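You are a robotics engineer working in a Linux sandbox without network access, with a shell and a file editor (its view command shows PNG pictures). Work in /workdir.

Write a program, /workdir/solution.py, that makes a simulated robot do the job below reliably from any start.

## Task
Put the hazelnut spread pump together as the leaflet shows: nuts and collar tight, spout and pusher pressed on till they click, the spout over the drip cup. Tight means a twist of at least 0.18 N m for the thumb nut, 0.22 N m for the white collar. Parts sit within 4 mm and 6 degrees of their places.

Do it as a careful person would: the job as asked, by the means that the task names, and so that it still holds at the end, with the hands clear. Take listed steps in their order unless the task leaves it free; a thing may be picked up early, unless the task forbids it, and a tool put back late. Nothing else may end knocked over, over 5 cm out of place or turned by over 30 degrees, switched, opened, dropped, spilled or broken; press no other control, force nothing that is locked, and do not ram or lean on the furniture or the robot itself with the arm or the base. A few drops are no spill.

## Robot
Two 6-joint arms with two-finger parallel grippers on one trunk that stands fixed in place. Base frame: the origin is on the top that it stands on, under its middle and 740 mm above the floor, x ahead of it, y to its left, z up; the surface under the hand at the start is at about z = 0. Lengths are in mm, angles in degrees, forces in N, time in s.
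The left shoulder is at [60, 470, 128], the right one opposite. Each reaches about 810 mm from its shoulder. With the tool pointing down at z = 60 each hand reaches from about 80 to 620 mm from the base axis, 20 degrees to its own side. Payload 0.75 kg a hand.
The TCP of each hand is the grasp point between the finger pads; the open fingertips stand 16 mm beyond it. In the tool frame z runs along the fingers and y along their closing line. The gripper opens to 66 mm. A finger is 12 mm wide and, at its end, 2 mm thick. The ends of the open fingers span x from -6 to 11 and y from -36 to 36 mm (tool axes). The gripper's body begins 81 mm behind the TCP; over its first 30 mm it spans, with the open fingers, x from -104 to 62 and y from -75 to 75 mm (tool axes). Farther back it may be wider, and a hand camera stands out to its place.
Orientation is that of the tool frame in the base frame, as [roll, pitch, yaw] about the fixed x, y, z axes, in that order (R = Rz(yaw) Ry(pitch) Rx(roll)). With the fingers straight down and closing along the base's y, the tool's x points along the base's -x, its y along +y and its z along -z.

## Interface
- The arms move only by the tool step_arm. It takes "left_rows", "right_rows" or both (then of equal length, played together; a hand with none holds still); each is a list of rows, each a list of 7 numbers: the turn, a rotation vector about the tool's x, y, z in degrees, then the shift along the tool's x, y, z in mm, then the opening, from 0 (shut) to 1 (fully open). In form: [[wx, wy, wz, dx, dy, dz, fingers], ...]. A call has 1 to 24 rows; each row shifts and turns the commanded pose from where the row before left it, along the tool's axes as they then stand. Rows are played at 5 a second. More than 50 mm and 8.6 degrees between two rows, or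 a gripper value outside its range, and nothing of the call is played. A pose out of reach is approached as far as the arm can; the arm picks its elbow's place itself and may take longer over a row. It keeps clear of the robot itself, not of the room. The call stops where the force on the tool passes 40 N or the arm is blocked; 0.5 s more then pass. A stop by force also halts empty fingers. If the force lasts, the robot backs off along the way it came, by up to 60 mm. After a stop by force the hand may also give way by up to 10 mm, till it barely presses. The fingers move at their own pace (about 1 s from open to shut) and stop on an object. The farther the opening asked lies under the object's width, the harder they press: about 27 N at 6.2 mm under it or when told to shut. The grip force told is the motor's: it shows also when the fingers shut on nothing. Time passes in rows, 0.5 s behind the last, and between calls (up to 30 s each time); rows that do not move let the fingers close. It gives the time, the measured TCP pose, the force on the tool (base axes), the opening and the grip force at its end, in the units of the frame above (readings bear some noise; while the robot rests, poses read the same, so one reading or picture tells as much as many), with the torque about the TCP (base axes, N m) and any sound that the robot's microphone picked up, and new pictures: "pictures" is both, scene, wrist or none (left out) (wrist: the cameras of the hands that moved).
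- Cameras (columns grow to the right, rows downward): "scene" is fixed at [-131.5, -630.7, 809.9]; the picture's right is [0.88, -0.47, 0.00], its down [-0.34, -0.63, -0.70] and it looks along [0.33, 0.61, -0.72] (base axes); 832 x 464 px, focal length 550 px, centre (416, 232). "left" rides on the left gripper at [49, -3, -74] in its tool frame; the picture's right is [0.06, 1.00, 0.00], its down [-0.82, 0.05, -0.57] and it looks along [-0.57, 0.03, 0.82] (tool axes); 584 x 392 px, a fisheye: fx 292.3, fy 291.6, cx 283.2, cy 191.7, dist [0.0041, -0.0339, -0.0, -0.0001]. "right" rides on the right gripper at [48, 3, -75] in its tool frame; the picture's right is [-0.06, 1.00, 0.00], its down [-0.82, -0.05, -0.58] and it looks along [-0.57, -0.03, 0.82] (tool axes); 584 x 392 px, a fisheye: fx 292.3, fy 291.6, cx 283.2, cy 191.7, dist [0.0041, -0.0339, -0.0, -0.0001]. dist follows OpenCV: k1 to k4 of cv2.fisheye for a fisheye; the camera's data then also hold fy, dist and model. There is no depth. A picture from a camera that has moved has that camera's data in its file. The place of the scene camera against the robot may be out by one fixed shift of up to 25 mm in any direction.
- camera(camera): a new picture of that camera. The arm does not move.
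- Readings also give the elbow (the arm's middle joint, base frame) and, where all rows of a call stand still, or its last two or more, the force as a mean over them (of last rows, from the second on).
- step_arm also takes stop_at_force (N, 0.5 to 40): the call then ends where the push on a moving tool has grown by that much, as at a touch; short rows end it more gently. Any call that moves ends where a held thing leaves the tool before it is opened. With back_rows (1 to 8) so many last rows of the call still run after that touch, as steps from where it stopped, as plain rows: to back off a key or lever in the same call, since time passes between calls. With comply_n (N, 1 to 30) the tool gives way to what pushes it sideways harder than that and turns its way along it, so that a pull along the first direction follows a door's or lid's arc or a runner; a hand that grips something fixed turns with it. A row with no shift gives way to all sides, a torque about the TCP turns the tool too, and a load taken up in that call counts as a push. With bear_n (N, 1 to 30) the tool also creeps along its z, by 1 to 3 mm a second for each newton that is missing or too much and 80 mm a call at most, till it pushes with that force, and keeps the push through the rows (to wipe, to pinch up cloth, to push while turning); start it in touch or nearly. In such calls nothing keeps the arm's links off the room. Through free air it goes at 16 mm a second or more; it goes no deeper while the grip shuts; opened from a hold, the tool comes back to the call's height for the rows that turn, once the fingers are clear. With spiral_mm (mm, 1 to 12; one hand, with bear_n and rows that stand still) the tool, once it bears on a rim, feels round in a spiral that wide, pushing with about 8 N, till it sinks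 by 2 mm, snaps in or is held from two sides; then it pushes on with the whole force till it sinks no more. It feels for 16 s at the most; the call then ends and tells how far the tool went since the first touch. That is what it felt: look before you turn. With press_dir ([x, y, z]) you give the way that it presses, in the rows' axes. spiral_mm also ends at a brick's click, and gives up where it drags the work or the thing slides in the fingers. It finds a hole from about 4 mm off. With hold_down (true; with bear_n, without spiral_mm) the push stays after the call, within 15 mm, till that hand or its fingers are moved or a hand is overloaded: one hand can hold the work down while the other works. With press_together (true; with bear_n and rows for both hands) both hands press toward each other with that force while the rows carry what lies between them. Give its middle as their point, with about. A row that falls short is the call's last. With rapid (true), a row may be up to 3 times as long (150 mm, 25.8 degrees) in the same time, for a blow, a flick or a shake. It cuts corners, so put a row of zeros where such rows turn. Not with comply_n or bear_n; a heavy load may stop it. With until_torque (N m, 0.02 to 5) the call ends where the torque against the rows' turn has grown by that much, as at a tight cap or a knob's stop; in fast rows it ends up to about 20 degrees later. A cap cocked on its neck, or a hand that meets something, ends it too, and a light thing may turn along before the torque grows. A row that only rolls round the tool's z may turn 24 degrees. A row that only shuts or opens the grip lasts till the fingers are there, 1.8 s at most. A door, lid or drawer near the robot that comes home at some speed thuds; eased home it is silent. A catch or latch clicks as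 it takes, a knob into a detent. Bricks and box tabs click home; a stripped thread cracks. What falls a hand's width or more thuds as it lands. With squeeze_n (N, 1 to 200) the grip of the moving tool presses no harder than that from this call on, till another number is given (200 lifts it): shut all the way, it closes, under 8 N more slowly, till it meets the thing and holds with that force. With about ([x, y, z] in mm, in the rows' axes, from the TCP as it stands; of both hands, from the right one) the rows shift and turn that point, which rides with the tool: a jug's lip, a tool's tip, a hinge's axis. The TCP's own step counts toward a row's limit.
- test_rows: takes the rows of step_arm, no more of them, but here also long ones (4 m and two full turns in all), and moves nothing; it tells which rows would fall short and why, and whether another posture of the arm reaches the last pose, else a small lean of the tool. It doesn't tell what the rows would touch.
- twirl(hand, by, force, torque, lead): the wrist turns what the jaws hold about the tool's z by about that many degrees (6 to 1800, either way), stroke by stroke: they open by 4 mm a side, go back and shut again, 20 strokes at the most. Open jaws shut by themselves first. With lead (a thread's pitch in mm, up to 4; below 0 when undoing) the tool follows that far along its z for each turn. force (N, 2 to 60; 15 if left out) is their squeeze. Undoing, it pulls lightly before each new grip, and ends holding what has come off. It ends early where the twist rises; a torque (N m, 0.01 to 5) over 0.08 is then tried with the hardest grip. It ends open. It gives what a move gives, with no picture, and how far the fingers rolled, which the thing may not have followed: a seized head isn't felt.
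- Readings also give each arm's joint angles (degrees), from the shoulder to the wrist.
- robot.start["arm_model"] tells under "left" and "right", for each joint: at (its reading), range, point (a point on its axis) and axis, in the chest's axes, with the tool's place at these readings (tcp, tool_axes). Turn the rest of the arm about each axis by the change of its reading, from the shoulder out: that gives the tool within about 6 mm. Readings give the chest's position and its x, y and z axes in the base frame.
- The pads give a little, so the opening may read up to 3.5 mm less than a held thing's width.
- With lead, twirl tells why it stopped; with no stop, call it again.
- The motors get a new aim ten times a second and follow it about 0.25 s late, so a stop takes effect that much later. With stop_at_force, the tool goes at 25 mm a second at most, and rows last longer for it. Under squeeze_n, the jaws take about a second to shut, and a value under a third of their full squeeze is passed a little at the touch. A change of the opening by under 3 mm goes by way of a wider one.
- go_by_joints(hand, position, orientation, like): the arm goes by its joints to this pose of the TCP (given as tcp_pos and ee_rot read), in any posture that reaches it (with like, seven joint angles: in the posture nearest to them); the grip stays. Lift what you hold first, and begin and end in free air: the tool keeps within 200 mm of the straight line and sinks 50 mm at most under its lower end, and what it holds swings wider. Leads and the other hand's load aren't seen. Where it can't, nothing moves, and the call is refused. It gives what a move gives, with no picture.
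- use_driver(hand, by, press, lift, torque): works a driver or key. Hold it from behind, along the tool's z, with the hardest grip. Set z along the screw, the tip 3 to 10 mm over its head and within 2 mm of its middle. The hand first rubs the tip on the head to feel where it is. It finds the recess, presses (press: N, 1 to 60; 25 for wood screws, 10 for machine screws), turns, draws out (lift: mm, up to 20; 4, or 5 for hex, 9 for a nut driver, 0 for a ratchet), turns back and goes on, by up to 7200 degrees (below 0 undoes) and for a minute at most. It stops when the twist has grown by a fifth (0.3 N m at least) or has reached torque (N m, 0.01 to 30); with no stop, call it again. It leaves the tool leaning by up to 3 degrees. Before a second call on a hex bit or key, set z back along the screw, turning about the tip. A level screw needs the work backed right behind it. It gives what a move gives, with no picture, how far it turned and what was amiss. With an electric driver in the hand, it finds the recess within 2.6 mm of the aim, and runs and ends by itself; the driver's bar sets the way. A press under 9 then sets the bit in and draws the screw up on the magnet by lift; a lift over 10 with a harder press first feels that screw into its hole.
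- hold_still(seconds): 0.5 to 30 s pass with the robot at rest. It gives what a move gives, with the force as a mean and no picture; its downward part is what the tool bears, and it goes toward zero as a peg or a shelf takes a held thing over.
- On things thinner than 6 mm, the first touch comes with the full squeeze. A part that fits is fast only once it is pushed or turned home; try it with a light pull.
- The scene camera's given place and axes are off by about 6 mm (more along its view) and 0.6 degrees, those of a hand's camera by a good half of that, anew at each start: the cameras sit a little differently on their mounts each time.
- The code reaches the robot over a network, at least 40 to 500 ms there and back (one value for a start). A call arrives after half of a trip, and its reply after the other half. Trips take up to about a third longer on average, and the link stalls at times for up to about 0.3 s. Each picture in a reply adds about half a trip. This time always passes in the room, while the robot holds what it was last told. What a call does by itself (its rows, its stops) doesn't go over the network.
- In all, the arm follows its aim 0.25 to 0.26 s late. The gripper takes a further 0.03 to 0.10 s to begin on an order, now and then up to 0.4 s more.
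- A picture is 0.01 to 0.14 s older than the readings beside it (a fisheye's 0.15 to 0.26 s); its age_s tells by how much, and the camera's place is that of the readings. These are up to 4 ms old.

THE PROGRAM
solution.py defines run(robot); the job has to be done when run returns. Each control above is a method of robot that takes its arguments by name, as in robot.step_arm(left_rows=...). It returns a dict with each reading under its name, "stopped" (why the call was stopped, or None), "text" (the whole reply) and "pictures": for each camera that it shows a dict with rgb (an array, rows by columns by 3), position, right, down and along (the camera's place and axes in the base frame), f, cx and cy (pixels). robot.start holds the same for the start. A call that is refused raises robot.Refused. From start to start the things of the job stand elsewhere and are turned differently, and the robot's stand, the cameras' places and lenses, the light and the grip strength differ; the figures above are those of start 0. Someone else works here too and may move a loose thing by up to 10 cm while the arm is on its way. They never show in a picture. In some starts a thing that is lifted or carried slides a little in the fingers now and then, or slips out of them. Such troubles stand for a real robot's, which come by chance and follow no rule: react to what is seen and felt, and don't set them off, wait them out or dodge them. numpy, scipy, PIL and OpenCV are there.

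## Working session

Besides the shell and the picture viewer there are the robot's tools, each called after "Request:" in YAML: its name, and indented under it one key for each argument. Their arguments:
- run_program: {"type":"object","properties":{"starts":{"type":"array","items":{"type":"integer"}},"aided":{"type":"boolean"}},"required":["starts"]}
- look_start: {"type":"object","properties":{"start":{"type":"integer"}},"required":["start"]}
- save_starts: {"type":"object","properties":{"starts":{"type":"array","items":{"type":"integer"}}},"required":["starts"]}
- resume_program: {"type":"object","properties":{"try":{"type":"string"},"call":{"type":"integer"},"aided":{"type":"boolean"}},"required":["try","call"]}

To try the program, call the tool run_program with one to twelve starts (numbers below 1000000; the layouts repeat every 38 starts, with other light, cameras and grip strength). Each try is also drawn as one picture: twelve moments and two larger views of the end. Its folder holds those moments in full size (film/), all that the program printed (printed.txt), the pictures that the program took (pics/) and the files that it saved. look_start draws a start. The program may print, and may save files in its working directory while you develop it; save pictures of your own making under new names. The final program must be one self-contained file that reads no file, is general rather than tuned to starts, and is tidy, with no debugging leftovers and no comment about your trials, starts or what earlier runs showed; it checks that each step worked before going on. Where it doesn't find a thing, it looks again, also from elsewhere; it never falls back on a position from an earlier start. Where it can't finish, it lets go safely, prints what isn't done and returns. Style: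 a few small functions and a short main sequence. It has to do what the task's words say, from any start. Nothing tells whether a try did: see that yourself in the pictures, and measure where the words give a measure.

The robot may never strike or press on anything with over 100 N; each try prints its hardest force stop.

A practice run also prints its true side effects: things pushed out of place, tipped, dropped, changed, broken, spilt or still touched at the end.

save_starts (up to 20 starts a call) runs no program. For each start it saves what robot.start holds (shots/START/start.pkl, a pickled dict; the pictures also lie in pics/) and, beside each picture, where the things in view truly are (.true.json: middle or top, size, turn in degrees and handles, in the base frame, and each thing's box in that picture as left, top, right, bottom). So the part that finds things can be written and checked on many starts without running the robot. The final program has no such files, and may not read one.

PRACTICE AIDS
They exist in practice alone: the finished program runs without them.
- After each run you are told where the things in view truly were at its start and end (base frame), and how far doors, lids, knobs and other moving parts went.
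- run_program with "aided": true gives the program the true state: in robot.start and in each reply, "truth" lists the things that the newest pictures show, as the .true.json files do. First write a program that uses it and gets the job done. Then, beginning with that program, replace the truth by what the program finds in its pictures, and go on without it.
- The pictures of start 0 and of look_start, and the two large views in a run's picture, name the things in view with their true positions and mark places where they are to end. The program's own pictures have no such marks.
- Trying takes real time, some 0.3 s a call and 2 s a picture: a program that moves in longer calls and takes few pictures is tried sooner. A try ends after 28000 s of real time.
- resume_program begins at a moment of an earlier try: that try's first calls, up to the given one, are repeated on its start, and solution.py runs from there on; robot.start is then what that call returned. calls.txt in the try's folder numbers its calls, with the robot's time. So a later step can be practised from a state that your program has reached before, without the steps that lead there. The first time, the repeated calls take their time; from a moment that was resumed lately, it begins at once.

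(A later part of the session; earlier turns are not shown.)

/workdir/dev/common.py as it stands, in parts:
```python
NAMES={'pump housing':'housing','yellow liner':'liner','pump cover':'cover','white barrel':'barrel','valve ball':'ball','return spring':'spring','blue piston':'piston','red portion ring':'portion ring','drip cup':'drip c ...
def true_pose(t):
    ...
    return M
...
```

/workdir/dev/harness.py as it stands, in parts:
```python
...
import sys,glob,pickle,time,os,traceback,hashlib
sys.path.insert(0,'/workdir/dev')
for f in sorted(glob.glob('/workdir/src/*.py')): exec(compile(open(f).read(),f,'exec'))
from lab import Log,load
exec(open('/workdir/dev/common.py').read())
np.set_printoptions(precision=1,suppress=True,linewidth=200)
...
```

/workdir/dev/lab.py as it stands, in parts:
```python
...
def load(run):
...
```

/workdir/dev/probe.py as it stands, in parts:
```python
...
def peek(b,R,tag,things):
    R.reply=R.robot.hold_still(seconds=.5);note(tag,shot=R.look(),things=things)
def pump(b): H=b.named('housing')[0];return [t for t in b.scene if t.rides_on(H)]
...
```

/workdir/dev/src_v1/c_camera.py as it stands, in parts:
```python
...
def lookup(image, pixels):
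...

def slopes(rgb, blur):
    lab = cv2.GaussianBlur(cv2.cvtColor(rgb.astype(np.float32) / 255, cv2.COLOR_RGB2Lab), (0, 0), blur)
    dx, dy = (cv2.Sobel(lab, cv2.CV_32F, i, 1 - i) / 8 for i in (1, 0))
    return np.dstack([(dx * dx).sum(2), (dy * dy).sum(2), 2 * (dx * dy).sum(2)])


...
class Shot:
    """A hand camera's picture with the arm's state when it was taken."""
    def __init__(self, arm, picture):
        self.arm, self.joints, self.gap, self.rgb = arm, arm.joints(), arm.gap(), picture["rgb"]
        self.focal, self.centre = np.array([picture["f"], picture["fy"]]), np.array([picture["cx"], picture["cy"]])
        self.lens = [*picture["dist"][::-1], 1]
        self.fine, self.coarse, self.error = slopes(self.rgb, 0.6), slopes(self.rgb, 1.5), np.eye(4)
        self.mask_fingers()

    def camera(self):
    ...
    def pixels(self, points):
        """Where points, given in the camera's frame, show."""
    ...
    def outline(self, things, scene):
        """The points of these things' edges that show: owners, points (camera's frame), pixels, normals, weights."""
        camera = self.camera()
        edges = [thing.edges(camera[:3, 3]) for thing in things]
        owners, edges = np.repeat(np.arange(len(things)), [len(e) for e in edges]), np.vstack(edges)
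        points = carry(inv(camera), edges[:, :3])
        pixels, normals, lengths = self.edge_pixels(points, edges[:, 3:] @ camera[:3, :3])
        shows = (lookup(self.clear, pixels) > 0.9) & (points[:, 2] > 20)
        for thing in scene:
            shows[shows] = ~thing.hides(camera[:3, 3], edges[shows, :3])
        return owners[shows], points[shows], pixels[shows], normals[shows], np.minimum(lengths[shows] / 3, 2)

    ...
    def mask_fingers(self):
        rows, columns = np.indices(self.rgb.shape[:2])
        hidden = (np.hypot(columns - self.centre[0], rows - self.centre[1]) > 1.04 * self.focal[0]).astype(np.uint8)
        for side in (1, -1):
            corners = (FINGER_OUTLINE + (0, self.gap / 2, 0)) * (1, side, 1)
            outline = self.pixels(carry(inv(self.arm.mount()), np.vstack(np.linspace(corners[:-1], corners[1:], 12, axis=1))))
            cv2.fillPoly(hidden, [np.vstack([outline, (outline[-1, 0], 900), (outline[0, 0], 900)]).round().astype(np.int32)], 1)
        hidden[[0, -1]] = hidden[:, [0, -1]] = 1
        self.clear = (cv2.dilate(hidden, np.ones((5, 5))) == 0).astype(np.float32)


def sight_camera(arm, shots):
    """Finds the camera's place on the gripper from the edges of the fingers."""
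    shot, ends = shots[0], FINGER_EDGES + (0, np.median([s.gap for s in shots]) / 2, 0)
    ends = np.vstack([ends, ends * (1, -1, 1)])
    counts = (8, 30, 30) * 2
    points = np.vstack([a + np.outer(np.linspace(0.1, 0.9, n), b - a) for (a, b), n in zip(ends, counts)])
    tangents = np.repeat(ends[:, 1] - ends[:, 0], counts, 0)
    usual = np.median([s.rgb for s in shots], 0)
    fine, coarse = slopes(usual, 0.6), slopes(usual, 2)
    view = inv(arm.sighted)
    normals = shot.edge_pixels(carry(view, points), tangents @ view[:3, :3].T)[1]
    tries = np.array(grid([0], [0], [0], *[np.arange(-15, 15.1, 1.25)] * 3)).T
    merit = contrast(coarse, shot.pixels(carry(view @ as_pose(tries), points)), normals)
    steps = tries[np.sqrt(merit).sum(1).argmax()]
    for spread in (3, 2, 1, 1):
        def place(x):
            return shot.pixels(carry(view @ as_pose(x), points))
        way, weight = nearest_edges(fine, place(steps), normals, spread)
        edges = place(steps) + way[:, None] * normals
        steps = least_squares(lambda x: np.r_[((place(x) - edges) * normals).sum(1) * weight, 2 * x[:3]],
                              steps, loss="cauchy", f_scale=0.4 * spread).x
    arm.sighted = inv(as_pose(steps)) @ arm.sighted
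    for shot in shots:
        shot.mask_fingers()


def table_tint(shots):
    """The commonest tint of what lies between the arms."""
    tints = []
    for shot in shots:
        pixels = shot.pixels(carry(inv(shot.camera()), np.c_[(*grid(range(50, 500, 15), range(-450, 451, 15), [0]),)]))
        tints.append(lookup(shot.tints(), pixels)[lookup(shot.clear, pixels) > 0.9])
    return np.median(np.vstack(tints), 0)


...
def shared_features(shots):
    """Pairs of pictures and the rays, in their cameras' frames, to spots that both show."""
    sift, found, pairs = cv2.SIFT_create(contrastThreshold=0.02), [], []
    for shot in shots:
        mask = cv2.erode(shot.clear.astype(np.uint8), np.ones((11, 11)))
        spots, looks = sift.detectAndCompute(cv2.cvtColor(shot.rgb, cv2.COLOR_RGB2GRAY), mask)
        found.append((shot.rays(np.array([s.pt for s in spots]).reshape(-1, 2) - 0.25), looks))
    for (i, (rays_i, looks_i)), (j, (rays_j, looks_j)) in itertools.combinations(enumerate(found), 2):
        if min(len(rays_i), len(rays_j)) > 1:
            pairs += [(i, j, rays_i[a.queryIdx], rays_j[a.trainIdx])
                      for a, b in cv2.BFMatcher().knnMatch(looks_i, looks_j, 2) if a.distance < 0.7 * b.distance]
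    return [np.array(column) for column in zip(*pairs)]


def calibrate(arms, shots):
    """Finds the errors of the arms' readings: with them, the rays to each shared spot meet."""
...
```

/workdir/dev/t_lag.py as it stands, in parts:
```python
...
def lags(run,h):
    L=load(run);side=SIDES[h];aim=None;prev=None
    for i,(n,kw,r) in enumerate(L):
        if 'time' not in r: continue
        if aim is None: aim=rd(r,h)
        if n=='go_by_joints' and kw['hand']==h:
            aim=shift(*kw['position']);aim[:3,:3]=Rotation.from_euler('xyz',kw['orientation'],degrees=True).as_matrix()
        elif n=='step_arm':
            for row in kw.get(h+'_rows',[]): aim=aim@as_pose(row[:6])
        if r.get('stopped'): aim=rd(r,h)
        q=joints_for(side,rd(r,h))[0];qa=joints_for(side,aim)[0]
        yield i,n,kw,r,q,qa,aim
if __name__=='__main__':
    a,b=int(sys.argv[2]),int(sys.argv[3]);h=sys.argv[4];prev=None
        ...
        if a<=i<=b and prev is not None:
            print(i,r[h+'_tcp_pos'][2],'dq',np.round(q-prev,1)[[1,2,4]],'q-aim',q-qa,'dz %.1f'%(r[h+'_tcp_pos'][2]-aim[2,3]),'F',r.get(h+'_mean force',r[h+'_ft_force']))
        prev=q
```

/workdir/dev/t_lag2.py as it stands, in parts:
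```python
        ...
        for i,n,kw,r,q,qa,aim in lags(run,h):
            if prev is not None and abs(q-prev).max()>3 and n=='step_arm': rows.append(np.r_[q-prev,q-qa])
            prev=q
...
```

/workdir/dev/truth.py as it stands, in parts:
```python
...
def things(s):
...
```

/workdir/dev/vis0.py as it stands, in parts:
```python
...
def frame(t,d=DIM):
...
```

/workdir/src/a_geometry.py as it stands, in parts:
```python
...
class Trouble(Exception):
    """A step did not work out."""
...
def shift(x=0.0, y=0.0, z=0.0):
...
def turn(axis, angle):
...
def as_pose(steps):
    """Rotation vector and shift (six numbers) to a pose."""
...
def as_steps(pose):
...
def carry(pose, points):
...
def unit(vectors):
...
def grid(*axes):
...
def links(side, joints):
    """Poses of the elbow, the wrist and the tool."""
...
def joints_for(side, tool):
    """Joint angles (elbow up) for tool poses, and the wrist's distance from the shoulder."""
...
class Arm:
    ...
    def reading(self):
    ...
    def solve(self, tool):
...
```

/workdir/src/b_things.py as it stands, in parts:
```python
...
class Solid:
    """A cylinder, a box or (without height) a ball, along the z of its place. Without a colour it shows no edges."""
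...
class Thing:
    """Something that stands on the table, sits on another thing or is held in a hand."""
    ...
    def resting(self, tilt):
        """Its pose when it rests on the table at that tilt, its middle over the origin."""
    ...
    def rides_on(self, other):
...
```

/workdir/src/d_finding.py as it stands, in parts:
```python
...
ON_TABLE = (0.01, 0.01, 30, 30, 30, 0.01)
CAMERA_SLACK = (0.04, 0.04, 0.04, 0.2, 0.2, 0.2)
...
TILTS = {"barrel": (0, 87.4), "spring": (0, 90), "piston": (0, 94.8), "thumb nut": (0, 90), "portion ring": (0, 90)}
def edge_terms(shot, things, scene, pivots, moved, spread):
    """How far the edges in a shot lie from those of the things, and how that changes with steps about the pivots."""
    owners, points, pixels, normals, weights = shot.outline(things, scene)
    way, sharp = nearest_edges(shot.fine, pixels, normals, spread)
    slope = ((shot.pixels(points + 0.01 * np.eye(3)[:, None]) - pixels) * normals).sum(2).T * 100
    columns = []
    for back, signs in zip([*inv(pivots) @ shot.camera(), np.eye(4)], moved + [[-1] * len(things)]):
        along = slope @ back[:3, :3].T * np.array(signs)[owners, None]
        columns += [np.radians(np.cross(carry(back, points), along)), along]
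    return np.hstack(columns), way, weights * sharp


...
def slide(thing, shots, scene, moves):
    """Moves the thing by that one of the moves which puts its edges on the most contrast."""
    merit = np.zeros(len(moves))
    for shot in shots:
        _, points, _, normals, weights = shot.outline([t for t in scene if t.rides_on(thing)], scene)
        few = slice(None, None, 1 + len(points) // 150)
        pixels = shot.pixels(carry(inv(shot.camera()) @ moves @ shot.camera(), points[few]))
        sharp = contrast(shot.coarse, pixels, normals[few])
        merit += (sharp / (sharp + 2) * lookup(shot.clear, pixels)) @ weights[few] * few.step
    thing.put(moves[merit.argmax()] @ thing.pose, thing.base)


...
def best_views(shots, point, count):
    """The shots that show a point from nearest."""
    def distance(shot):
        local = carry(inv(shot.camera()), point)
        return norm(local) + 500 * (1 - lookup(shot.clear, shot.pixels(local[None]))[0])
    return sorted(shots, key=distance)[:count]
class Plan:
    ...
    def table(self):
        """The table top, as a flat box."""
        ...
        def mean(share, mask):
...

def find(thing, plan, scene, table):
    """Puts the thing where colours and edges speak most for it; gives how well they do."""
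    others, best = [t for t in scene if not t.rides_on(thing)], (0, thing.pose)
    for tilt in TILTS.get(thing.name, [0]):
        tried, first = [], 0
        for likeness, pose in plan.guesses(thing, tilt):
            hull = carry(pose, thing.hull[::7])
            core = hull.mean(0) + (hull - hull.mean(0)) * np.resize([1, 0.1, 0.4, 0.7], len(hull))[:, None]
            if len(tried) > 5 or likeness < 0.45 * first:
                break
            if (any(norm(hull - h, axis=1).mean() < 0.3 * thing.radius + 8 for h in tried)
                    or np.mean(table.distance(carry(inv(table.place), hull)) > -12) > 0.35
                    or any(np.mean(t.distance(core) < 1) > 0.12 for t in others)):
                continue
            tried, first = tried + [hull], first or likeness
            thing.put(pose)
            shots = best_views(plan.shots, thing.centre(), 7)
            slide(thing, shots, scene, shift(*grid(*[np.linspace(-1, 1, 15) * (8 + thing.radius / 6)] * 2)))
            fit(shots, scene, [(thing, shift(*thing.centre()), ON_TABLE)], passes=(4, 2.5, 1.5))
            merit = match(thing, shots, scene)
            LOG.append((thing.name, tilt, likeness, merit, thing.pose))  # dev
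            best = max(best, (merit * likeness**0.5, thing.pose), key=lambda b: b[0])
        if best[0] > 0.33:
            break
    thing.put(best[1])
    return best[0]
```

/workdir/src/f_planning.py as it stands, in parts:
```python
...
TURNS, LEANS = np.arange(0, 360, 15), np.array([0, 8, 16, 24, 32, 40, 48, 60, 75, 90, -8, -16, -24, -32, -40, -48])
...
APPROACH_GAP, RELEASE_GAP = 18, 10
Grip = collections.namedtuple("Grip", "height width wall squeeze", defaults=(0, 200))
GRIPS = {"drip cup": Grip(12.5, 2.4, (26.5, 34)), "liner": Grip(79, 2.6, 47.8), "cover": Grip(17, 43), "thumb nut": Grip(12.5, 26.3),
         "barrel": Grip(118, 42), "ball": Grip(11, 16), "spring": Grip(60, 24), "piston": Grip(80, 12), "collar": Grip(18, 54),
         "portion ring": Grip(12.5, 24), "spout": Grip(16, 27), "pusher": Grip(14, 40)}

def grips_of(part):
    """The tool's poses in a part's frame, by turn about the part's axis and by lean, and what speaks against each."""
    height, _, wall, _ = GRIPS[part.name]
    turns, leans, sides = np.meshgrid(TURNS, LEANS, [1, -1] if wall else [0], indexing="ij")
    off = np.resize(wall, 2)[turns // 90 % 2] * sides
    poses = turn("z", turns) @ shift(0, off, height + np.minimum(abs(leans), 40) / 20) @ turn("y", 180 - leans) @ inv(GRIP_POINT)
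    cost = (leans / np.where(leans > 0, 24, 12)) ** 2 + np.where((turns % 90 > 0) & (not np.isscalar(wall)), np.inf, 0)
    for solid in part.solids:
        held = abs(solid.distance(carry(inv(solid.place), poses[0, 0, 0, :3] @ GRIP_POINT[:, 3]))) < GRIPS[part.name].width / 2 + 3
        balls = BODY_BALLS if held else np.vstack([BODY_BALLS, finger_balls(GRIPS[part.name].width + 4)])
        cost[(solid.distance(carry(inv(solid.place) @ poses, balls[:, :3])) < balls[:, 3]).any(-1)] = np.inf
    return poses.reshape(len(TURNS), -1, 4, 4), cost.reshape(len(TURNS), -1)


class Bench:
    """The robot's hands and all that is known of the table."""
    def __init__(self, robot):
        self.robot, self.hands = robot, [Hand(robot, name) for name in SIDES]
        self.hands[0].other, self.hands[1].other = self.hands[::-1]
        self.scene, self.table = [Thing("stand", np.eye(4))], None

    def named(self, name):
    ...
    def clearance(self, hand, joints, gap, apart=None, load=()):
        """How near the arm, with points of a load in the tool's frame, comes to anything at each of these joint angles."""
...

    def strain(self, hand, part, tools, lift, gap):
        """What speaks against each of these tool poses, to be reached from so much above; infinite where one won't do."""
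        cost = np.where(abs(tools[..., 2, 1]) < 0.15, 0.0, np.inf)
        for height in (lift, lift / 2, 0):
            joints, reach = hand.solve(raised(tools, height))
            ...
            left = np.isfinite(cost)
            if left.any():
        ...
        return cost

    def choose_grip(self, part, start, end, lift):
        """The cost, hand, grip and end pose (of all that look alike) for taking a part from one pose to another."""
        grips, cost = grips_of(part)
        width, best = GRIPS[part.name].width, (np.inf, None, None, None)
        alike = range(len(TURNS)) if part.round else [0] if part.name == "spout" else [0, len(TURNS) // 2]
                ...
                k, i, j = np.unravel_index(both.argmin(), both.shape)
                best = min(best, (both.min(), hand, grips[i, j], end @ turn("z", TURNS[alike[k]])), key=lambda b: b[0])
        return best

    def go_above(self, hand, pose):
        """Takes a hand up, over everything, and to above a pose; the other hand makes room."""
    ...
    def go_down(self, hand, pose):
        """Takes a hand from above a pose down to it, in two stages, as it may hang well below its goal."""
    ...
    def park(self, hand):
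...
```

```bash
cd /workdir; cp -r src dev/src_v2; cat dev/common.py dev/truth.py dev/t_find.py dev/layouts.py; python3 - <<'E'
import pickle
s=pickle.load(open('/workdir/shots/19/start.pkl','rb'));print(s.keys());print(s['text'][-600:] if 'text' in s else '')
E
```

```text
NAMES={'pump housing':'housing','yellow liner':'liner','pump cover':'cover','white barrel':'barrel','valve ball':'ball','return spring':'spring','blue piston':'piston','red portion ring':'portion ring','drip cup':'drip cup','thumb nut':'thumb nut','white collar':'collar','steel spout':'spout','brown pusher':'pusher','draining block':'block','pump leaflet':'leaflet'}
def true_pose(t):
    n=NAMES[t['name']];M=shift(*t['centre'][:2],t['foot_top_z'][0])@turn('z',t['yaw'])
    if n=='housing': M=M@shift(y=37)
    if n=='spout': M=M@shift(y=48)
    return M
def draw(shot,things,scene,z=2,crop=None):
    im=cv2.resize(shot.rgb[...,::-1],None,fx=z,fy=z,interpolation=cv2.INTER_CUBIC)
    if things:
        o,p,u,n,w=shot.outline(things,scene)
        for a in np.round((u+.5)*z-.5).astype(int): cv2.circle(im,tuple(map(int,a)),1 if z>1 else 0,(0,255,0),-1)
    if crop is not None:
        c=(shot.pixels(carry(inv(shot.camera()),crop[0]))*z).astype(int);h=crop[1]//2
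        im=np.pad(im,((h,h),(h,h),(0,0)));c=np.clip(c,0,np.array(im.shape[1::-1])-2*h);im=im[c[1]:c[1]+2*h,c[0]:c[0]+2*h]
    return im[::-1,::-1].copy()
import json,numpy as np
def things(s):
    seen={}
    for c in ['scene','left','right']:
        d=json.load(open(f'/workdir/shots/{s}/pics/000_{c}.true.json'))
        for t in d['things']: seen[(t['name'],tuple(t['centre']))]=t
    return list(seen.values())
from env import *
import env
ORDER=['housing','leaflet','liner','block','cover','barrel','collar','drip cup','pusher','portion ring','thumb nut','thumb nut','piston','spout','spring']
for s in map(int,sys.argv[1:]) if sys.argv[1:] else SURVEYS:
    arms,S=surveyed(s);t0=time.time();plan=Plan(S);t1=time.time();table=plan.table();scene=[Thing('stand',np.eye(4))];out=[]
    for n in ORDER:
        env.LOG=L=[];t=Thing(n);t2=time.time();m=find(t,plan,scene,table)
        if t.pose is None: out.append(f'{n[:4]} NONE');continue
        scene.append(t);T=[x for x in truths(s) if NAMES[x['name']]==n]
        def err(p): return min(norm((carry(p,t.middle)-x['centre'])[:2]) for x in T)
        bad=[(l*1,e) for _,tl,l,e,p in L if err(p)>15];good=[(l,e) for _,tl,l,e,p in L if np.allclose(p,t.pose)][0];b=max(bad+[(0,0)],key=lambda b:b[0]**.5*b[1])
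        yaw=(np.degrees(np.arctan2(t.pose[1,0],t.pose[0,0]))-T[0]['yaw']+180)%360-180
        out.append(f"{n[:4]} {err(t.pose):.0f}{'' if t.round else f'/{yaw:.0f}'} {good[0]:.2f},{good[1]:.2f}"+(f" ({b[0]:.2f},{b[1]:.2f})" if b[0]**.5*b[1]>.5*m else '')+(' WRONG' if err(t.pose)>15 else '')+(f' {time.time()-t2:.0f}s' if len(sys.argv)==2 else ''))
    print(s,carry(table.place,[(*table.size,0),(*-np.array(table.size),0)])[:,:2].round().tolist(),round(t1-t0),round(time.time()-t1),' | '.join(out),flush=True)
import json,pickle,numpy as np,collections
R=collections.defaultdict(list)
for s in range(40):
    seen={}
    for c in ['scene','left','right']:
        d=json.load(open(f'shots/{s}/pics/000_{c}.true.json'))
        for t in d['things']:
            seen[(t['name'],tuple(t['centre']))]=t
    for k,t in seen.items(): R[t['name']].append((s,t))
    p=pickle.load(open(f'shots/{s}/start.pkl','rb'))
    sc=p['pictures']['scene']
    print(s,len(seen),sc['position'],sc['along'],sc['f'],sc['rgb'].shape,p['pictures']['left']['f'],p['pictures']['left']['rgb'].shape,p['left_tcp_pos'],p['right_tcp_pos'],p['arm_model']['left']['point'][1],p['chest position'])
for n,l in R.items():
    print(n,len(l))
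    print('  ',' '.join(f"{s}:({t['centre'][0]:.0f},{t['centre'][1]:.0f},{t['centre'][2]:.0f}|{t['yaw']:.0f})" for s,t in l))
    print('  sizes',set(tuple(t['size']) for s,t in l), set(t['tilt'] for s,t in l))
dict_keys(['stopped', 'text', 'time', 'left_tcp_pos', 'left_ee_rot', 'left_ft_force', 'left_ft_torque', 'left_finger_gap', 'left_gripper_force', 'left_joint angles', 'left_elbow', 'right_tcp_pos', 'right_ee_rot', 'right_ft_force', 'right_ft_torque', 'right_finger_gap', 'right_gripper_force', 'right_joint angles', 'right_elbow', 'chest position', 'chest axes', 'pictures', 'arm_model'])
t_ft_force: [0.4, 0.3, 0.5]
left_ft_torque: [0.03, -0.03, 0.02]
left_finger_gap: 65.9
left_gripper_force: 0.1
left_joint angles: [-0.1, -4.0, 0.0, 91.7, 0.1, 92.9, -0.2]
left_elbow: [97.5, 470.7, 428.7]
right_tcp_pos: [397.6, -401.8, 248.2]
right_ee_rot: [-180.0, -0.5, -179.9]
right_ft_force: [-0.1, 0.4, -0.4]
right_ft_torque: [-0.02, -0.07, 0.02]
right_finger_gap: 66.1
right_gripper_force: 0.0
right_joint angles: [11.4, -2.5, 0.0, 89.2, 0.1, 93.9, 11.3]
right_elbow: [106.0, -458.4, 427.3]
chest position: [-0.1, 0.1, 127.9]
chest axes: [[1.0, 0.0004, 0.0], [-0.0004, 1.0, 0.0], [0.0, 0.0, 1.0]]
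```

View /workdir/runs/027_start0/film.png

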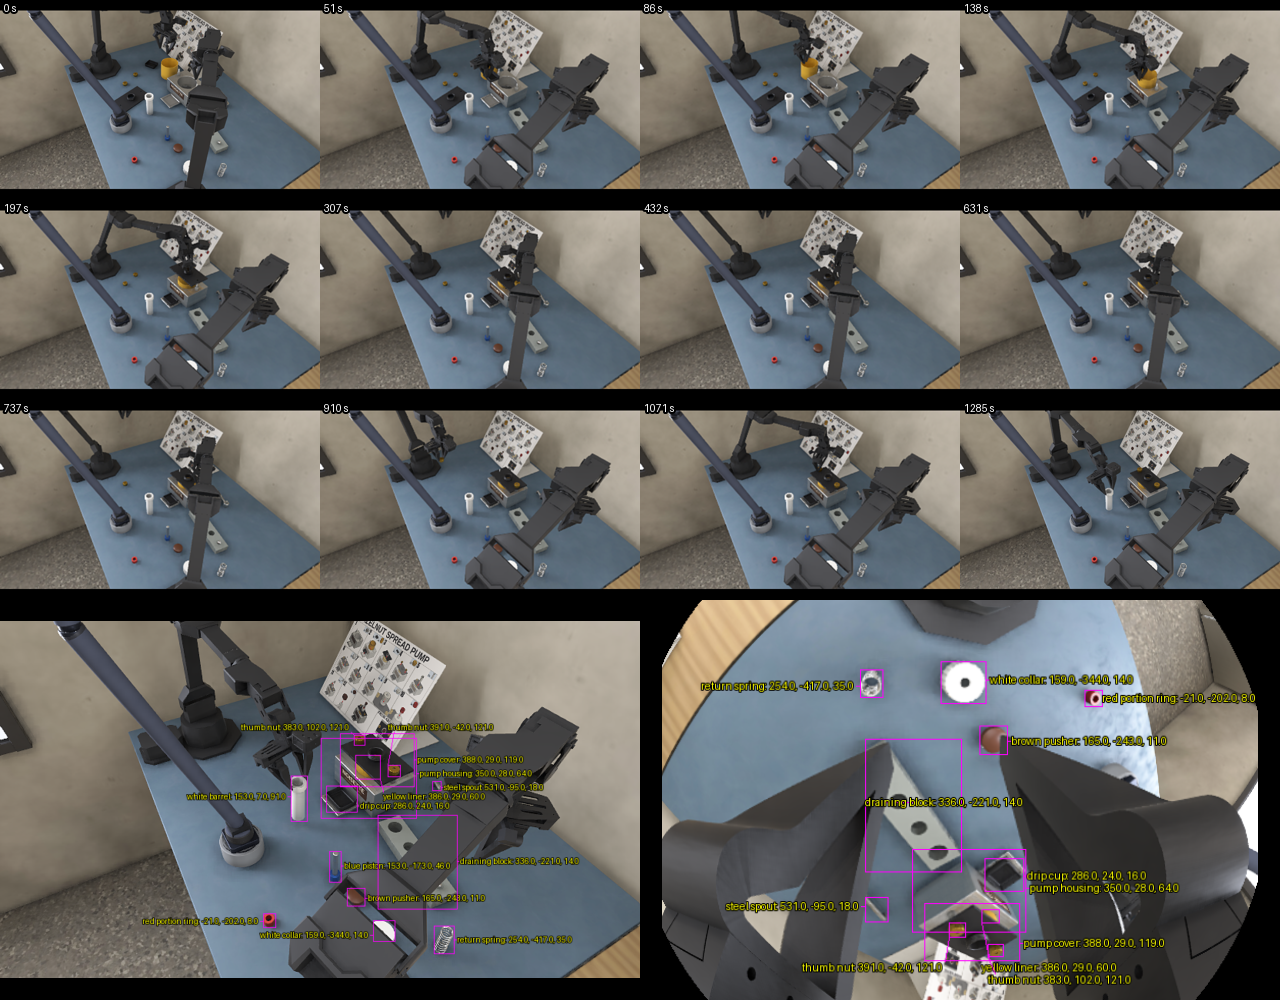

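```bash
cd /workdir; python3 - <<'E'
def sub(f,a,b):
    s=open(f).read();assert s.count(a)==1,(f,a,s.count(a));open(f,'w').write(s.replace(a,b))
# ---- pictures: less memory
f='src/c_camera.py'
sub(f,'''        self.fine, self.coarse, self.error = slopes(self.rgb, 0.6), slopes(self.rgb, 1.5), np.eye(4)
        self.mask_fingers()
''','''        self.error = np.eye(4)
        self.mask_fingers()

    @functools.lru_cache(16)
    def slopes(self, blur):
        return slopes(self.rgb, blur)
''')
sub(f,"self.clear = (cv2.dilate(hidden, np.ones((5, 5))) == 0).astype(np.float32)","self.clear = 1 - cv2.dilate(hidden, np.ones((5, 5)))")
sub(f,"(lookup(self.clear, pixels) > 0.9) &","(lookup(self.clear, pixels) > 0) &")
sub(f,"[lookup(shot.clear, pixels) > 0.9]","[lookup(shot.clear, pixels) > 0]")
sub(f,"cv2.erode(shot.clear.astype(np.uint8), np.ones((11, 11)))","cv2.erode(shot.clear, np.ones((11, 11)))")
sub(f,"def slopes(rgb, blur):","FINE, COARSE = 0.6, 1.5\n\n\ndef slopes(rgb, blur):")
sub(f,"slopes(usual, 0.6), slopes(usual, 2)","slopes(usual, FINE), slopes(usual, 2)")
f='src/d_finding.py'
s=open(f).read().replace('shot.fine','shot.slopes(FINE)').replace('shot.coarse','shot.slopes(COARSE)');open(f,'w').write(s)
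sub(f,"500 * (1 - lookup(shot.clear, shot.pixels(local[None]))[0])","500 * (lookup(shot.clear, shot.pixels(local[None]))[0] == 0)")
sub(f,'''def find(thing, plan, scene, table):''','''def sideways(reach):
    return shift(*grid(*[np.linspace(-reach, reach, 15)] * 2))


def refit(thing, shots, scene, reach):
    """Fits a thing on the table to the shots, within some reach of where it is; gives how well it matches."""
    slide(thing, shots, scene, sideways(reach))
    fit(shots, scene, [(thing, shift(*thing.centre()), ON_TABLE)], passes=(4, 2.5, 1.5, 1))
    return match(thing, shots, scene)


def find(thing, plan, scene, table):''')
sub(f,'''            shots = best_views(plan.shots, thing.centre(), 7)
            slide(thing, shots, scene, shift(*grid(*[np.linspace(-1, 1, 15) * (8 + thing.radius / 6)] * 2)))
            fit(shots, scene, [(thing, shift(*thing.centre()), ON_TABLE)], passes=(4, 2.5, 1.5))
            merit = match(thing, shots, scene)
''','''            merit = refit(thing, best_views(plan.shots, thing.centre(), 7), scene, 8 + thing.radius / 6)
''')
E
cat > src/e_hand.py <<'E'
# ---------------------------------------------------------------- moving a hand

WIDEST, FARTHEST, OVER_ALL, SAG = 66, 595, 170, 26
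REST = np.array([15.0, -25, 95, 5, 120, -45])
GRIP_POINT, WRIST_POINT = shift(1, 0, 8), (0, 0, -WRIST)
BODY_BALLS = np.array([(0, y, -98, 26) for y in (-60, -30, 0, 30, 60)] + [(x, 0, -106, 28) for x in (-40, -62, -84)]
                      + [(48, 0, -86, 24), (0, 0, -135, 48), (0, 0, -185, 48)])


def raised(pose, height):
    return shift(z=height) @ pose


def swung(pose, pivot, point, way):
    """A pose turned about a pivot so that a point (both in its own frame) goes a short way."""
    pivot, point = carry(pose, [pivot, point])
    arm = point - pivot
    return shift(*pivot) @ as_pose([*np.degrees(np.cross(arm, way) / (arm @ arm)), 0, 0, 0]) @ shift(*-pivot) @ pose


def blend(start, end, count):
    """Poses on the straight way from one pose to another."""
    share = np.arange(1, count + 1)[:, None] / count
    poses = start @ as_pose(share * as_steps(inv(start) @ end) * (1, 1, 1, 0, 0, 0))
    poses[:, :3, 3] += share * (end[:3, 3] - start[:3, 3])
    return poses


def rows_needed(start, end, pace):
    steps = as_steps(inv(start) @ end)
    return max(norm(steps[:3]) / 8, norm(steps[3:]) / pace)


def finger_balls(gap):
    """Balls (x, y, z and radius in the tool's frame) along the outer edges of the fingers."""
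    back, across, side = grid([0, 9, 20, 33, 47, 60, 73], [0, 0.5, 1], [1, -1])
    x = (1 - across) * (-2.4 - 0.36 * back) + across * (7.5 + 0.28 * back)
    return np.c_[x, side * (gap / 2 + 1.3 + 0.43 * back), 15.7 - back, back / 9]


class Hand(Arm):
    """An arm that moves. It is sent to a goal (joint angles) plus a bias that makes up for the joints' give."""

    def __init__(self, robot, name):
        super().__init__(name, robot.start)
        self.robot, self.other, self.load, self.opening, self.clicks = robot, self, None, WIDEST, 0
        self.take_up()

    @property
    def pose(self):
        return self.tool()

    def meant(self):
        return self.tool(self.goal)

    def lag(self):
        """How far the hand is above its goal."""
        return self.pose[2, 3] - self.meant()[2, 3]

    def push(self):
        """How hard the hand bears down, beyond the joints' friction."""
        return self.reply.get(self.name + "_mean force", self.reply[self.name + "_ft_force"])[2] - 3.5

    def twist(self):
        """The torque against a right-hand turn about the tool's z."""
        return -np.dot(self.reply[self.name + "_ft_torque"], self.reading()[:3, 2])

    def spans(self, part):
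        width = GRIPS[part.name].width
        return max(width - 4, 0.9) < self.gap() < width + 5

    def holds(self):
        return self.load is not None and self.spans(self.load)

    def call(self, control, **arguments):
        self.reply = self.other.reply = getattr(self.robot, control)(**arguments)
        self.clicks += "click" in self.reply["text"]

    def take_up(self):
        """Goes on from where the robot itself has left the arm."""
        self.goal, self.bias = self.joints(), np.zeros(6)
        self.aim = links(self.side, self.goal)[2]

    def fix_aim(self):
        """Gives the arm its commanded pose outright, as rows only change it. To be done in free air."""
        aim = links(self.side, self.goal)[2]
        angles = Rotation.from_matrix(aim[:3, :3]).as_euler("xyz", degrees=True)
        with contextlib.suppress(self.robot.Refused):
            self.call("go_by_joints", hand=self.name, position=aim[:3, 3].tolist(), orientation=angles.tolist(),
                      like=self.reply[self.name + "_joint angles"])
            self.aim, self.bias = aim, np.zeros(6)

    def send(self, steps, still, **options):
        """Plays steps; tells whether they got to the end or were stopped by the torque asked for."""
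        rows = [[*map(float, step), self.opening / WIDEST] for step in steps + [np.zeros(6)] * still]
        for first in range(0, len(rows), 24):
            self.call("step_arm", **{self.name + "_rows": rows[first:first + 24]}, **options)
            if why := self.reply["stopped"]:
                self.take_up()
                self.other.fix_aim()
                if "torque" not in why:
                    raise Trouble(why)
                return False
        return True

    def play(self, path, still=2):
        """Takes the joints along a path."""
        steps = []
        for self.goal in path:
            aim = links(self.side, self.goal + self.bias)[2]
            for pose in blend(self.aim, aim, int(rows_needed(self.aim, aim, 48) / 1.03) + 1):
                steps.append(as_steps(inv(self.aim) @ pose))
                self.aim = pose
        self.send(steps, still)

    def roll(self, by, pace=24, still=1, **options):
        """Turns the last joint alone."""
        count = int(abs(by) / pace) + 1
        self.goal, self.aim = self.goal - (0, 0, 0, 0, 0, self.side * by), self.aim @ turn("z", by)
        return self.send([(0, 0, by / count, 0, 0, 0)] * count, still, **options)

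    def grip(self, opening, squeeze=200):
        self.opening = min(opening, WIDEST)
        self.send([], 1, squeeze_n=squeeze)

    def arc(self, start, end):
        """A path on which all joints turn evenly."""
        rough = self.tool(np.linspace(start, end, 9))
        count = max(sum(rows_needed(a, b, 40) for a, b in zip(rough, rough[1:])), abs(end - start).max() / 7)
        return np.linspace(start, end, int(count * 1.1) + 2)[1:]

    def rise(self, pose, height, pace=30):
        """A path straight up from a pose, drawn in toward the shoulder where it would be out of reach."""
        poses = raised(pose, np.linspace(0, height, int(height / pace) + 2))
        wrist = poses[:, :3, 3] - WRIST * poses[:, :3, 2] - self.shoulder
        inward = np.minimum(np.sqrt((FARTHEST + 4) ** 2 - wrist[:, 2] ** 2) / norm(wrist[:, :2], axis=1) - 1, 0)
        poses[:, :2, 3] += wrist[:, :2] * inward[:, None]
        return np.clip(self.solve(poses)[0], *(JOINT_RANGE + (2, -2)).T)

    def lift(self, height):
        self.play(self.rise(self.meant(), height + max(self.lag(), 0), 14)[1:], still=3)

    def eagerness(self):
        """How many mm the hand may sink for one mm asked: far out it is more than one, as the shoulder sticks."""
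        lower = self.solve(raised(self.meant(), -2))[0]
        lower[1] = self.goal[1]
        return max(1, (self.meant() - self.tool(lower))[2, 3] / 2)

    def nudge(self, pose, tip, drop, gain):
        """Goes to a pose's place and turn, but only so much down. With a gain, it makes up for the sideways error
        of the tip; as the large joints stick, the wrist alone does that for the last mm."""
        level = raised(self.meant(), self.lag())
        off = (carry(self.pose, WRIST_POINT) - carry(level, WRIST_POINT)) * (1, 1, 0)
        level = swung(level, tip, WRIST_POINT, unit(off) * min(norm(off), 2.5))
        self.bias = np.clip(self.bias - gain * (self.joints() - self.solve(level)[0]), -3, 3)
        end = raised(pose, self.meant()[2, 3] - drop / self.eagerness() - pose[2, 3])
        self.play(self.solve(blend(self.meant(), end, int(rows_needed(self.meant(), end, 7)) + 1))[0])

    def settle(self, pose, tips=GRIP_POINT[None, :3, 3], near=0.5):
        """Comes down to a pose in steps, till the tips (points in the tool's frame) are there."""
        for count in range(24):
            miss = carry(self.pose, tips) - carry(pose, tips)
            aside, above = norm(miss[:, :2], axis=1).max(), miss[:, 2].mean()
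            if aside < near * (1 + count / 8) and -2.5 < above < 1.3:
                return note("settled", count, aside, above, self.lag())  # dev
                return
            drop = max(0.7 * above, above - 5, 2) if above > 1.3 else min(above, -4) if above < -2.5 else 0
            self.nudge(pose, tips.mean(0), drop, 0.7 if count else 0)
        if aside > 4 * near or abs(above) > 4:
            raise Trouble("the hand does not come to rest at its place")

    def look(self):
        return Shot(self, self.robot.camera(camera=self.name)["pictures"][self.name])
E
python3 - <<'E'
def sub(f,a,b):
    s=open(f).read();assert s.count(a)==1,(f,a,s.count(a));open(f,'w').write(s.replace(a,b))
f='/workdir/src/f_planning.py'
sub(f,'''Grip = collections.namedtuple("Grip", "height width wall squeeze", defaults=(0, 200))''','''Grip = collections.namedtuple("Grip", "height width wall", defaults=[0])
Move = collections.namedtuple("Move", "cost hand grip end")''')
sub(f,'"barrel": Grip(118, 42), "ball": Grip(11, 16), "spring": Grip(60, 24), "piston": Grip(80, 12), "collar": Grip(18, 54),','"barrel": Grip(118, 40.5), "ball": Grip(11, 15.5), "spring": Grip(60, 23), "piston": Grip(80, 11.5), "collar": Grip(18, 54),')
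sub(f,'"portion ring": Grip(12.5, 24), "spout": Grip(16, 27), "pusher": Grip(14, 40)}','"portion ring": Grip(12.5, 23.5), "spout": Grip(16, 26.5), "pusher": Grip(14, 39.5)}')
sub(f,"height, _, wall, _ = GRIPS[part.name]","height, width, wall = GRIPS[part.name]")
sub(f,'''    for solid in part.solids:
        held = abs(solid.distance(carry(inv(solid.place), poses[0, 0, 0, :3] @ GRIP_POINT[:, 3]))) < GRIPS[part.name].width / 2 + 3
        balls = BODY_BALLS if held else np.vstack([BODY_BALLS, finger_balls(GRIPS[part.name].width + 4)])
''','''    balls = BODY_BALLS if wall else np.vstack([BODY_BALLS, finger_balls(width + 4)])
    for solid in part.solids:
''')
sub(f,"        cost = np.where(abs(tools[..., 2, 1]) < 0.15, 0.0, np.inf)\n","        cost = np.where(abs(tools[..., 2, 1]) < slant, 0.0, np.inf)\n")
sub(f,"def strain(self, hand, part, tools, lift, gap):","def strain(self, hand, part, tools, lift, gap, slant=0.15):")
sub(f,'''        """The cost, hand, grip and end pose (of all that look alike) for taking a part from one pose to another."""''','''        """The best Move of a part from one pose to another, or to one that looks alike."""''')
sub(f,"GRIPS[part.name].width, (np.inf, None, None, None)","GRIPS[part.name].width, Move(np.inf, None, None, None)")
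sub(f,'''                best = min(best, (both.min(), hand, grips[i, j], end @ turn("z", TURNS[alike[k]])), key=lambda b: b[0])
        return best
''','''                if both.min() < best.cost:
                    best = Move(both.min(), hand, grips[i, j], end @ turn("z", TURNS[alike[k]]))
        return best

    def free_spots(self, part):
        """Upright poses on the table with room around them, first those that both hands reach well."""
        spots = np.transpose(grid(np.arange(100, 501, 25), np.arange(-400, 401, 25), [12]))
        room = np.min([t.distance(spots) for t in self.scene if not t.rides_on(part)]
                      + [-self.table.distance(carry(inv(self.table.place), spots))], 0)
        middle = part.middle * (1, 1, 0)
        spots = spots[room > norm((part.hull - middle)[:, :2], axis=1).max() + 25]
        while len(spots):
            spot = spots[norm((spots - (230, 0, 12)) * (1, 1.5, 0), axis=1).argmin()]
            spots = spots[norm(spots - spot, axis=1) > 70]
            for yaw in [0] if part.round else range(0, 360 if part.name == "spout" else 180, 60):
                yield shift(*spot[:2]) @ turn("z", yaw) @ shift(*-middle)

    def choose_ferry(self, part, end, lift):
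        """The first Move of two that take a part to a pose by way of the table."""
        best, least = Move(np.inf, None, None, None), np.inf
        for count, spot in enumerate(self.free_spots(part)):
            if least < 6 + count / 2:
                break
            if (move := self.choose_grip(part, part.pose, spot, 45)).cost < least:
                if (cost := move.cost + self.choose_grip(part, spot, end, lift).cost) < least:
                    best, least = move, cost
        return best._replace(cost=least)

    def choose_stroke(self, part):
        """The hand, its pose in the part's frame and the rolls from there, for turning a part about its axis."""
        best, rolls, (height, width, _) = (0, None, None, None), np.arange(-150, 151, 10), GRIPS[part.name]
        seat = self.housing.pose @ part.seat
        for hand, lean, aside in itertools.product(self.hands, range(0, 43, 3), (0, 30, -30)):
            x, y, _ = carry(inv(seat), hand.shoulder)
            middle = (turn("z", np.degrees(np.arctan2(-y, -x)) + aside) @ shift(z=height + lean / 20)
                      @ turn("y", 180 - lean) @ shift(z=-GRIP_POINT[2, 3]))
            fine = np.isfinite(self.strain(hand, part, seat @ middle @ turn("z", rolls), 8, width + RELEASE_GAP, 0.27))
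            first, last = rolls[~fine & (rolls <= 0)].max(initial=-160) + 10, rolls[~fine & (rolls >= 0)].min(initial=160) - 10
            if first <= -20 <= 20 <= last and (merit := (last - first) / (1 + lean / 10 + abs(aside) / 200)) > best[0]:
                best = merit, hand, middle, (first, last)
        if not best[0]:
            raise Trouble(f"no hand can turn the {part.name}")
        return best[1:]
''')
E
cat > src/g_looking.py <<'E'
# ---------------------------------------------------------------- keeping track of things

SURVEY = np.array([REST, (20, -5, 75, -10, 90, -90), (25, 5, 65, -20, 120, -110), (45, -10, 80, -15, 100, -110),
                   (65, 5, 70, -30, 95, -110), (72, -10, 80, -20, 110, -55), (80, -20, 90, 0, 115, 20), (50, 5, 65, 20, 115, 40),
                   (15, 10, 60, 30, 120, 60), (30, -10, 85, 25, 115, 25), (40, -20, 90, 0, 110, -45), (20, -10, 80, 5, 120, -45),
                   (15, -20, 90, -5, 115, -20)])
EASIEST_FIRST = ["housing", "leaflet", "liner", "block", "cover", "barrel", "collar", "drip cup", "pusher", "portion ring",
                 "thumb nut", "thumb nut", "piston", "spout", "spring"]
BALL_REST, NOWHERE = shift(93, 0, 27), shift(z=-1000)
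IN_HAND, IN_VIEW, AS_BEFORE = (2, 4, 3, 3, 0.8, 3), (0.25, 0.25, 1, 3, 3, 1.5), (0.05, 0.05, 0.1, 0.4, 0.4, 0.3)
PLAY = collections.defaultdict(lambda: (0.5, 0.5, 0.01, 0.6, 0.6, 0.7), {
    "drip cup": (1, 1, 2, 1.5, 1.5, 1), "cover": (0.15, 0.15, 0.4, 0.6, 0.6, 0.3), "barrel": (0.2, 0.2, 0.01, 0.6, 0.6, 0.5),
    "piston": (2.5, 2.5, 0.01, 1, 1, 1.5), "spout": (2, 2, 4, 1, 1, 1.5), "pusher": (2, 2, 0.01, 1, 1, 1.5)})
SEEN = 0.27


def look_over_table(bench):
    """Pictures of the whole table, by one empty hand after the other; each time from somewhat other places."""
    shots, aside = [], np.sin(2.2 * bench.surveys) * np.array([6, 0, 0, 0, 0, -20])
    bench.surveys += 1
    for hand in [hand for hand in bench.hands if not hand.load]:
        hand.opening = WIDEST
        for joints in SURVEY + aside:
            hand.play(hand.arc(hand.goal, joints), still=3)
            shots.append(hand.look())
        hand.play(hand.arc(hand.goal, REST), still=0)
    return shots


def find_things(bench, plan):
    """Finds all things on the table that these pictures do not show in their known places."""
    loose, missing = [thing for thing in bench.scene if thing.base is None and thing.name in EASIEST_FIRST], []
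    for thing in loose:
        if thing.place is NOWHERE or refit(thing, best_views(plan.shots, thing.centre(), 7), bench.scene, 8) < 0.35:
            thing.put(NOWHERE)
            missing.append(thing)
    for thing in missing:
        merit = find(thing, plan, bench.scene, bench.table)
        note("found", thing.name, merit, thing.pose[:3, 3], thing.pose[2, 2], things=[thing])  # dev


def survey(bench):
    """Calibrates the arms and finds all things."""
    for hand in bench.hands:
        hand.play(np.vstack([hand.arc(hand.goal, drawn_in := np.r_[hand.goal[0], REST[1:]]), hand.arc(drawn_in, REST)]))
        hand.fix_aim()
    shots = look_over_table(bench)
    for hand in bench.hands:
        sight_camera(hand, [shot for shot in shots if shot.arm is hand])
    calibrate(bench.hands, shots)
    for hand in bench.hands:
        hand.table_tint = table_tint([shot for shot in shots if shot.arm is hand])
    plan = Plan(shots)
    bench.table = plan.table()
    bench.scene += [Thing(name, NOWHERE) for name in EASIEST_FIRST]
    find_things(bench, plan)
    bench.scene.append(ball := Thing("ball", BALL_REST))
    ball.base = bench.named("block")[0]


def upright(pose):
    """That pose, standing flat on the table."""
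    return shift(*pose[:2, 3]) @ turn("z", np.degrees(np.arctan2(pose[1, 0], pose[0, 0])))


def check_on_table(bench, hand, part):
    """Finds a part anew close to where it was, and waits till it keeps still."""
    thing = part.base or part
    for _ in range(5):
        before, shot = thing.centre(), hand.look()
        merit = refit(thing, [shot], bench.scene, 8)
        note("  on table", merit, thing.centre() - before, shot=shot, things=[part])  # dev
        if merit < SEEN:
            break
        if norm(thing.centre() - before) < 3:
            return
        hand.call("hold_still", seconds=1)
    raise Trouble(f"the {part.name} is not where it was")


def check_load(bench, hand):
    """Finds how the load sits in the fingers; gives the picture."""
    part, shot, pivot = hand.load, hand.look(), hand.pose @ GRIP_POINT
    before = part.place  # dev
    steps = grid([0], np.arange(-6, 6.1, 2), [0], np.arange(-4, 4.1), [0], np.arange(-4, 8.1))
    slide(part, [shot], bench.scene, pivot @ as_pose(np.transpose(steps)) @ inv(pivot))
    fit([shot], bench.scene, [(part, pivot, IN_HAND)])
    merit = match(part, [shot], bench.scene)
    note("  load", merit, hand.gap(), as_steps(inv(GRIP_POINT) @ part.place @ inv(before) @ GRIP_POINT), shot=shot, things=[part])  # dev
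    if not hand.holds() or merit < 0.15:
        raise Trouble(f"the {part.name} does not sit in the fingers")
    return shot


def measure_pump(bench, shots):
    """Finds the pump, and each part within its play, as these shots have it: so the arm's remaining errors drop out."""
    housing, parts = bench.housing, [t for t in bench.scene if t.base is bench.housing]
    before = housing.pose  # dev
    housing.put(upright(housing.pose))
    for part in parts:
        part.place = part.seat
    slide(housing, shots, bench.scene, sideways(7))
    pivots = [(part, part.pose @ shift(z=110 * (part.name == "barrel")), PLAY[part.name]) for part in parts]
    fit(shots, bench.scene, [(housing, housing.pose @ shift(z=100), IN_VIEW)] + pivots, CAMERA_SLACK)
    merit = match(housing, shots, bench.scene)
    for shot in shots: note("  pump", merit, as_steps(inv(before) @ housing.pose), shot=shot, things=[housing] + parts, parts=True)  # dev
    if merit < SEEN:
        raise Trouble("the pump is not where it was")


def view_pump(bench, hand, tool):
    """Measures the pump with the empty hand, from either side of a tool pose over it."""
    for height in range(25, 200, 20):
        views = np.array([hand.rise(tool @ shift(y=y), height)[-1] for y in (0, 35, -35)])
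        if bench.clearance(hand, views, WIDEST).min() > SAG:
            break
    hand.opening, shots = WIDEST, []
    bench.go_above(hand, hand.tool(views[0]))
    bench.go_down(hand, hand.tool(views[0]))
    for joints in views[1:]:
        hand.play(hand.arc(hand.goal, joints), still=3)
        shots.append(hand.look())
    measure_pump(bench, shots)
E
cat > src/h_handling.py <<'E'
# ---------------------------------------------------------------- handling parts

def take(bench, hand, part, grip):
    """Grips a part where it is and lifts it."""
    hand.opening = min(GRIPS[part.name].width + APPROACH_GAP, WIDEST)
    bench.go_above(hand, raised(part.pose @ grip, 45))
    check_on_table(bench, hand, part)
    bench.go_down(hand, raised(part.pose @ grip, 45))
    check_on_table(bench, hand, part)
    hand.settle(part.pose @ grip, near=0.8)
    check_on_table(bench, hand, part)
    hand.grip(0)
    aside = (inv(grip) @ inv(part.pose) @ hand.pose)[1, 3]
    hand.load, hand.taken_from = part, (part.pose, part.base)
    part.put(shift(*hand.pose[:3, 1] * aside) @ part.pose, hand)
    hand.lift(55)
    check_load(bench, hand)


def bring(bench, hand, pose):
    """Takes the load to a pose in free air and looks how it sits now; gives the picture."""
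    bench.go_above(hand, pose @ inv(hand.load.place))
    bench.go_down(hand, pose @ inv(hand.load.place))
    return check_load(bench, hand)


def tips_of(part):
    """The points of a held part that have to hit their mark, in the tool's frame."""
    return (part.place @ np.array(STUDS if part.name == "cover" else [np.eye(4)]))[:, :3, 3]


def feel_round(hand, radius):
    """Rubs the load round in a circle, from the wrist, and turns it to and fro a little."""
    centre, tip, poses = hand.meant(), tips_of(hand.load).mean(0), []
    for angle in range(0, 391, 30):
        about = shift(*carry(centre, tip)) @ turn("z", 1.5 * np.sin(np.radians(3 * angle))) @ shift(*-carry(centre, tip))
        poses.append(swung(about @ centre, WRIST_POINT, tip, radius * turn("z", angle)[:3, 0]))
    hand.play(hand.solve(np.array([*poses, centre]))[0], still=3)


def lower(hand, target, entry, end):
    """Lowers the load, which enters at one height over the target and rests at another; it feels for the way in."""
    part, radii = hand.load, [2, 3, 4, 5]
    tool, tips = target @ inv(part.place), tips_of(part)
    if part.pose[2, 3] - target[2, 3] > entry + 3:
        hand.settle(raised(tool, entry + 5), tips)
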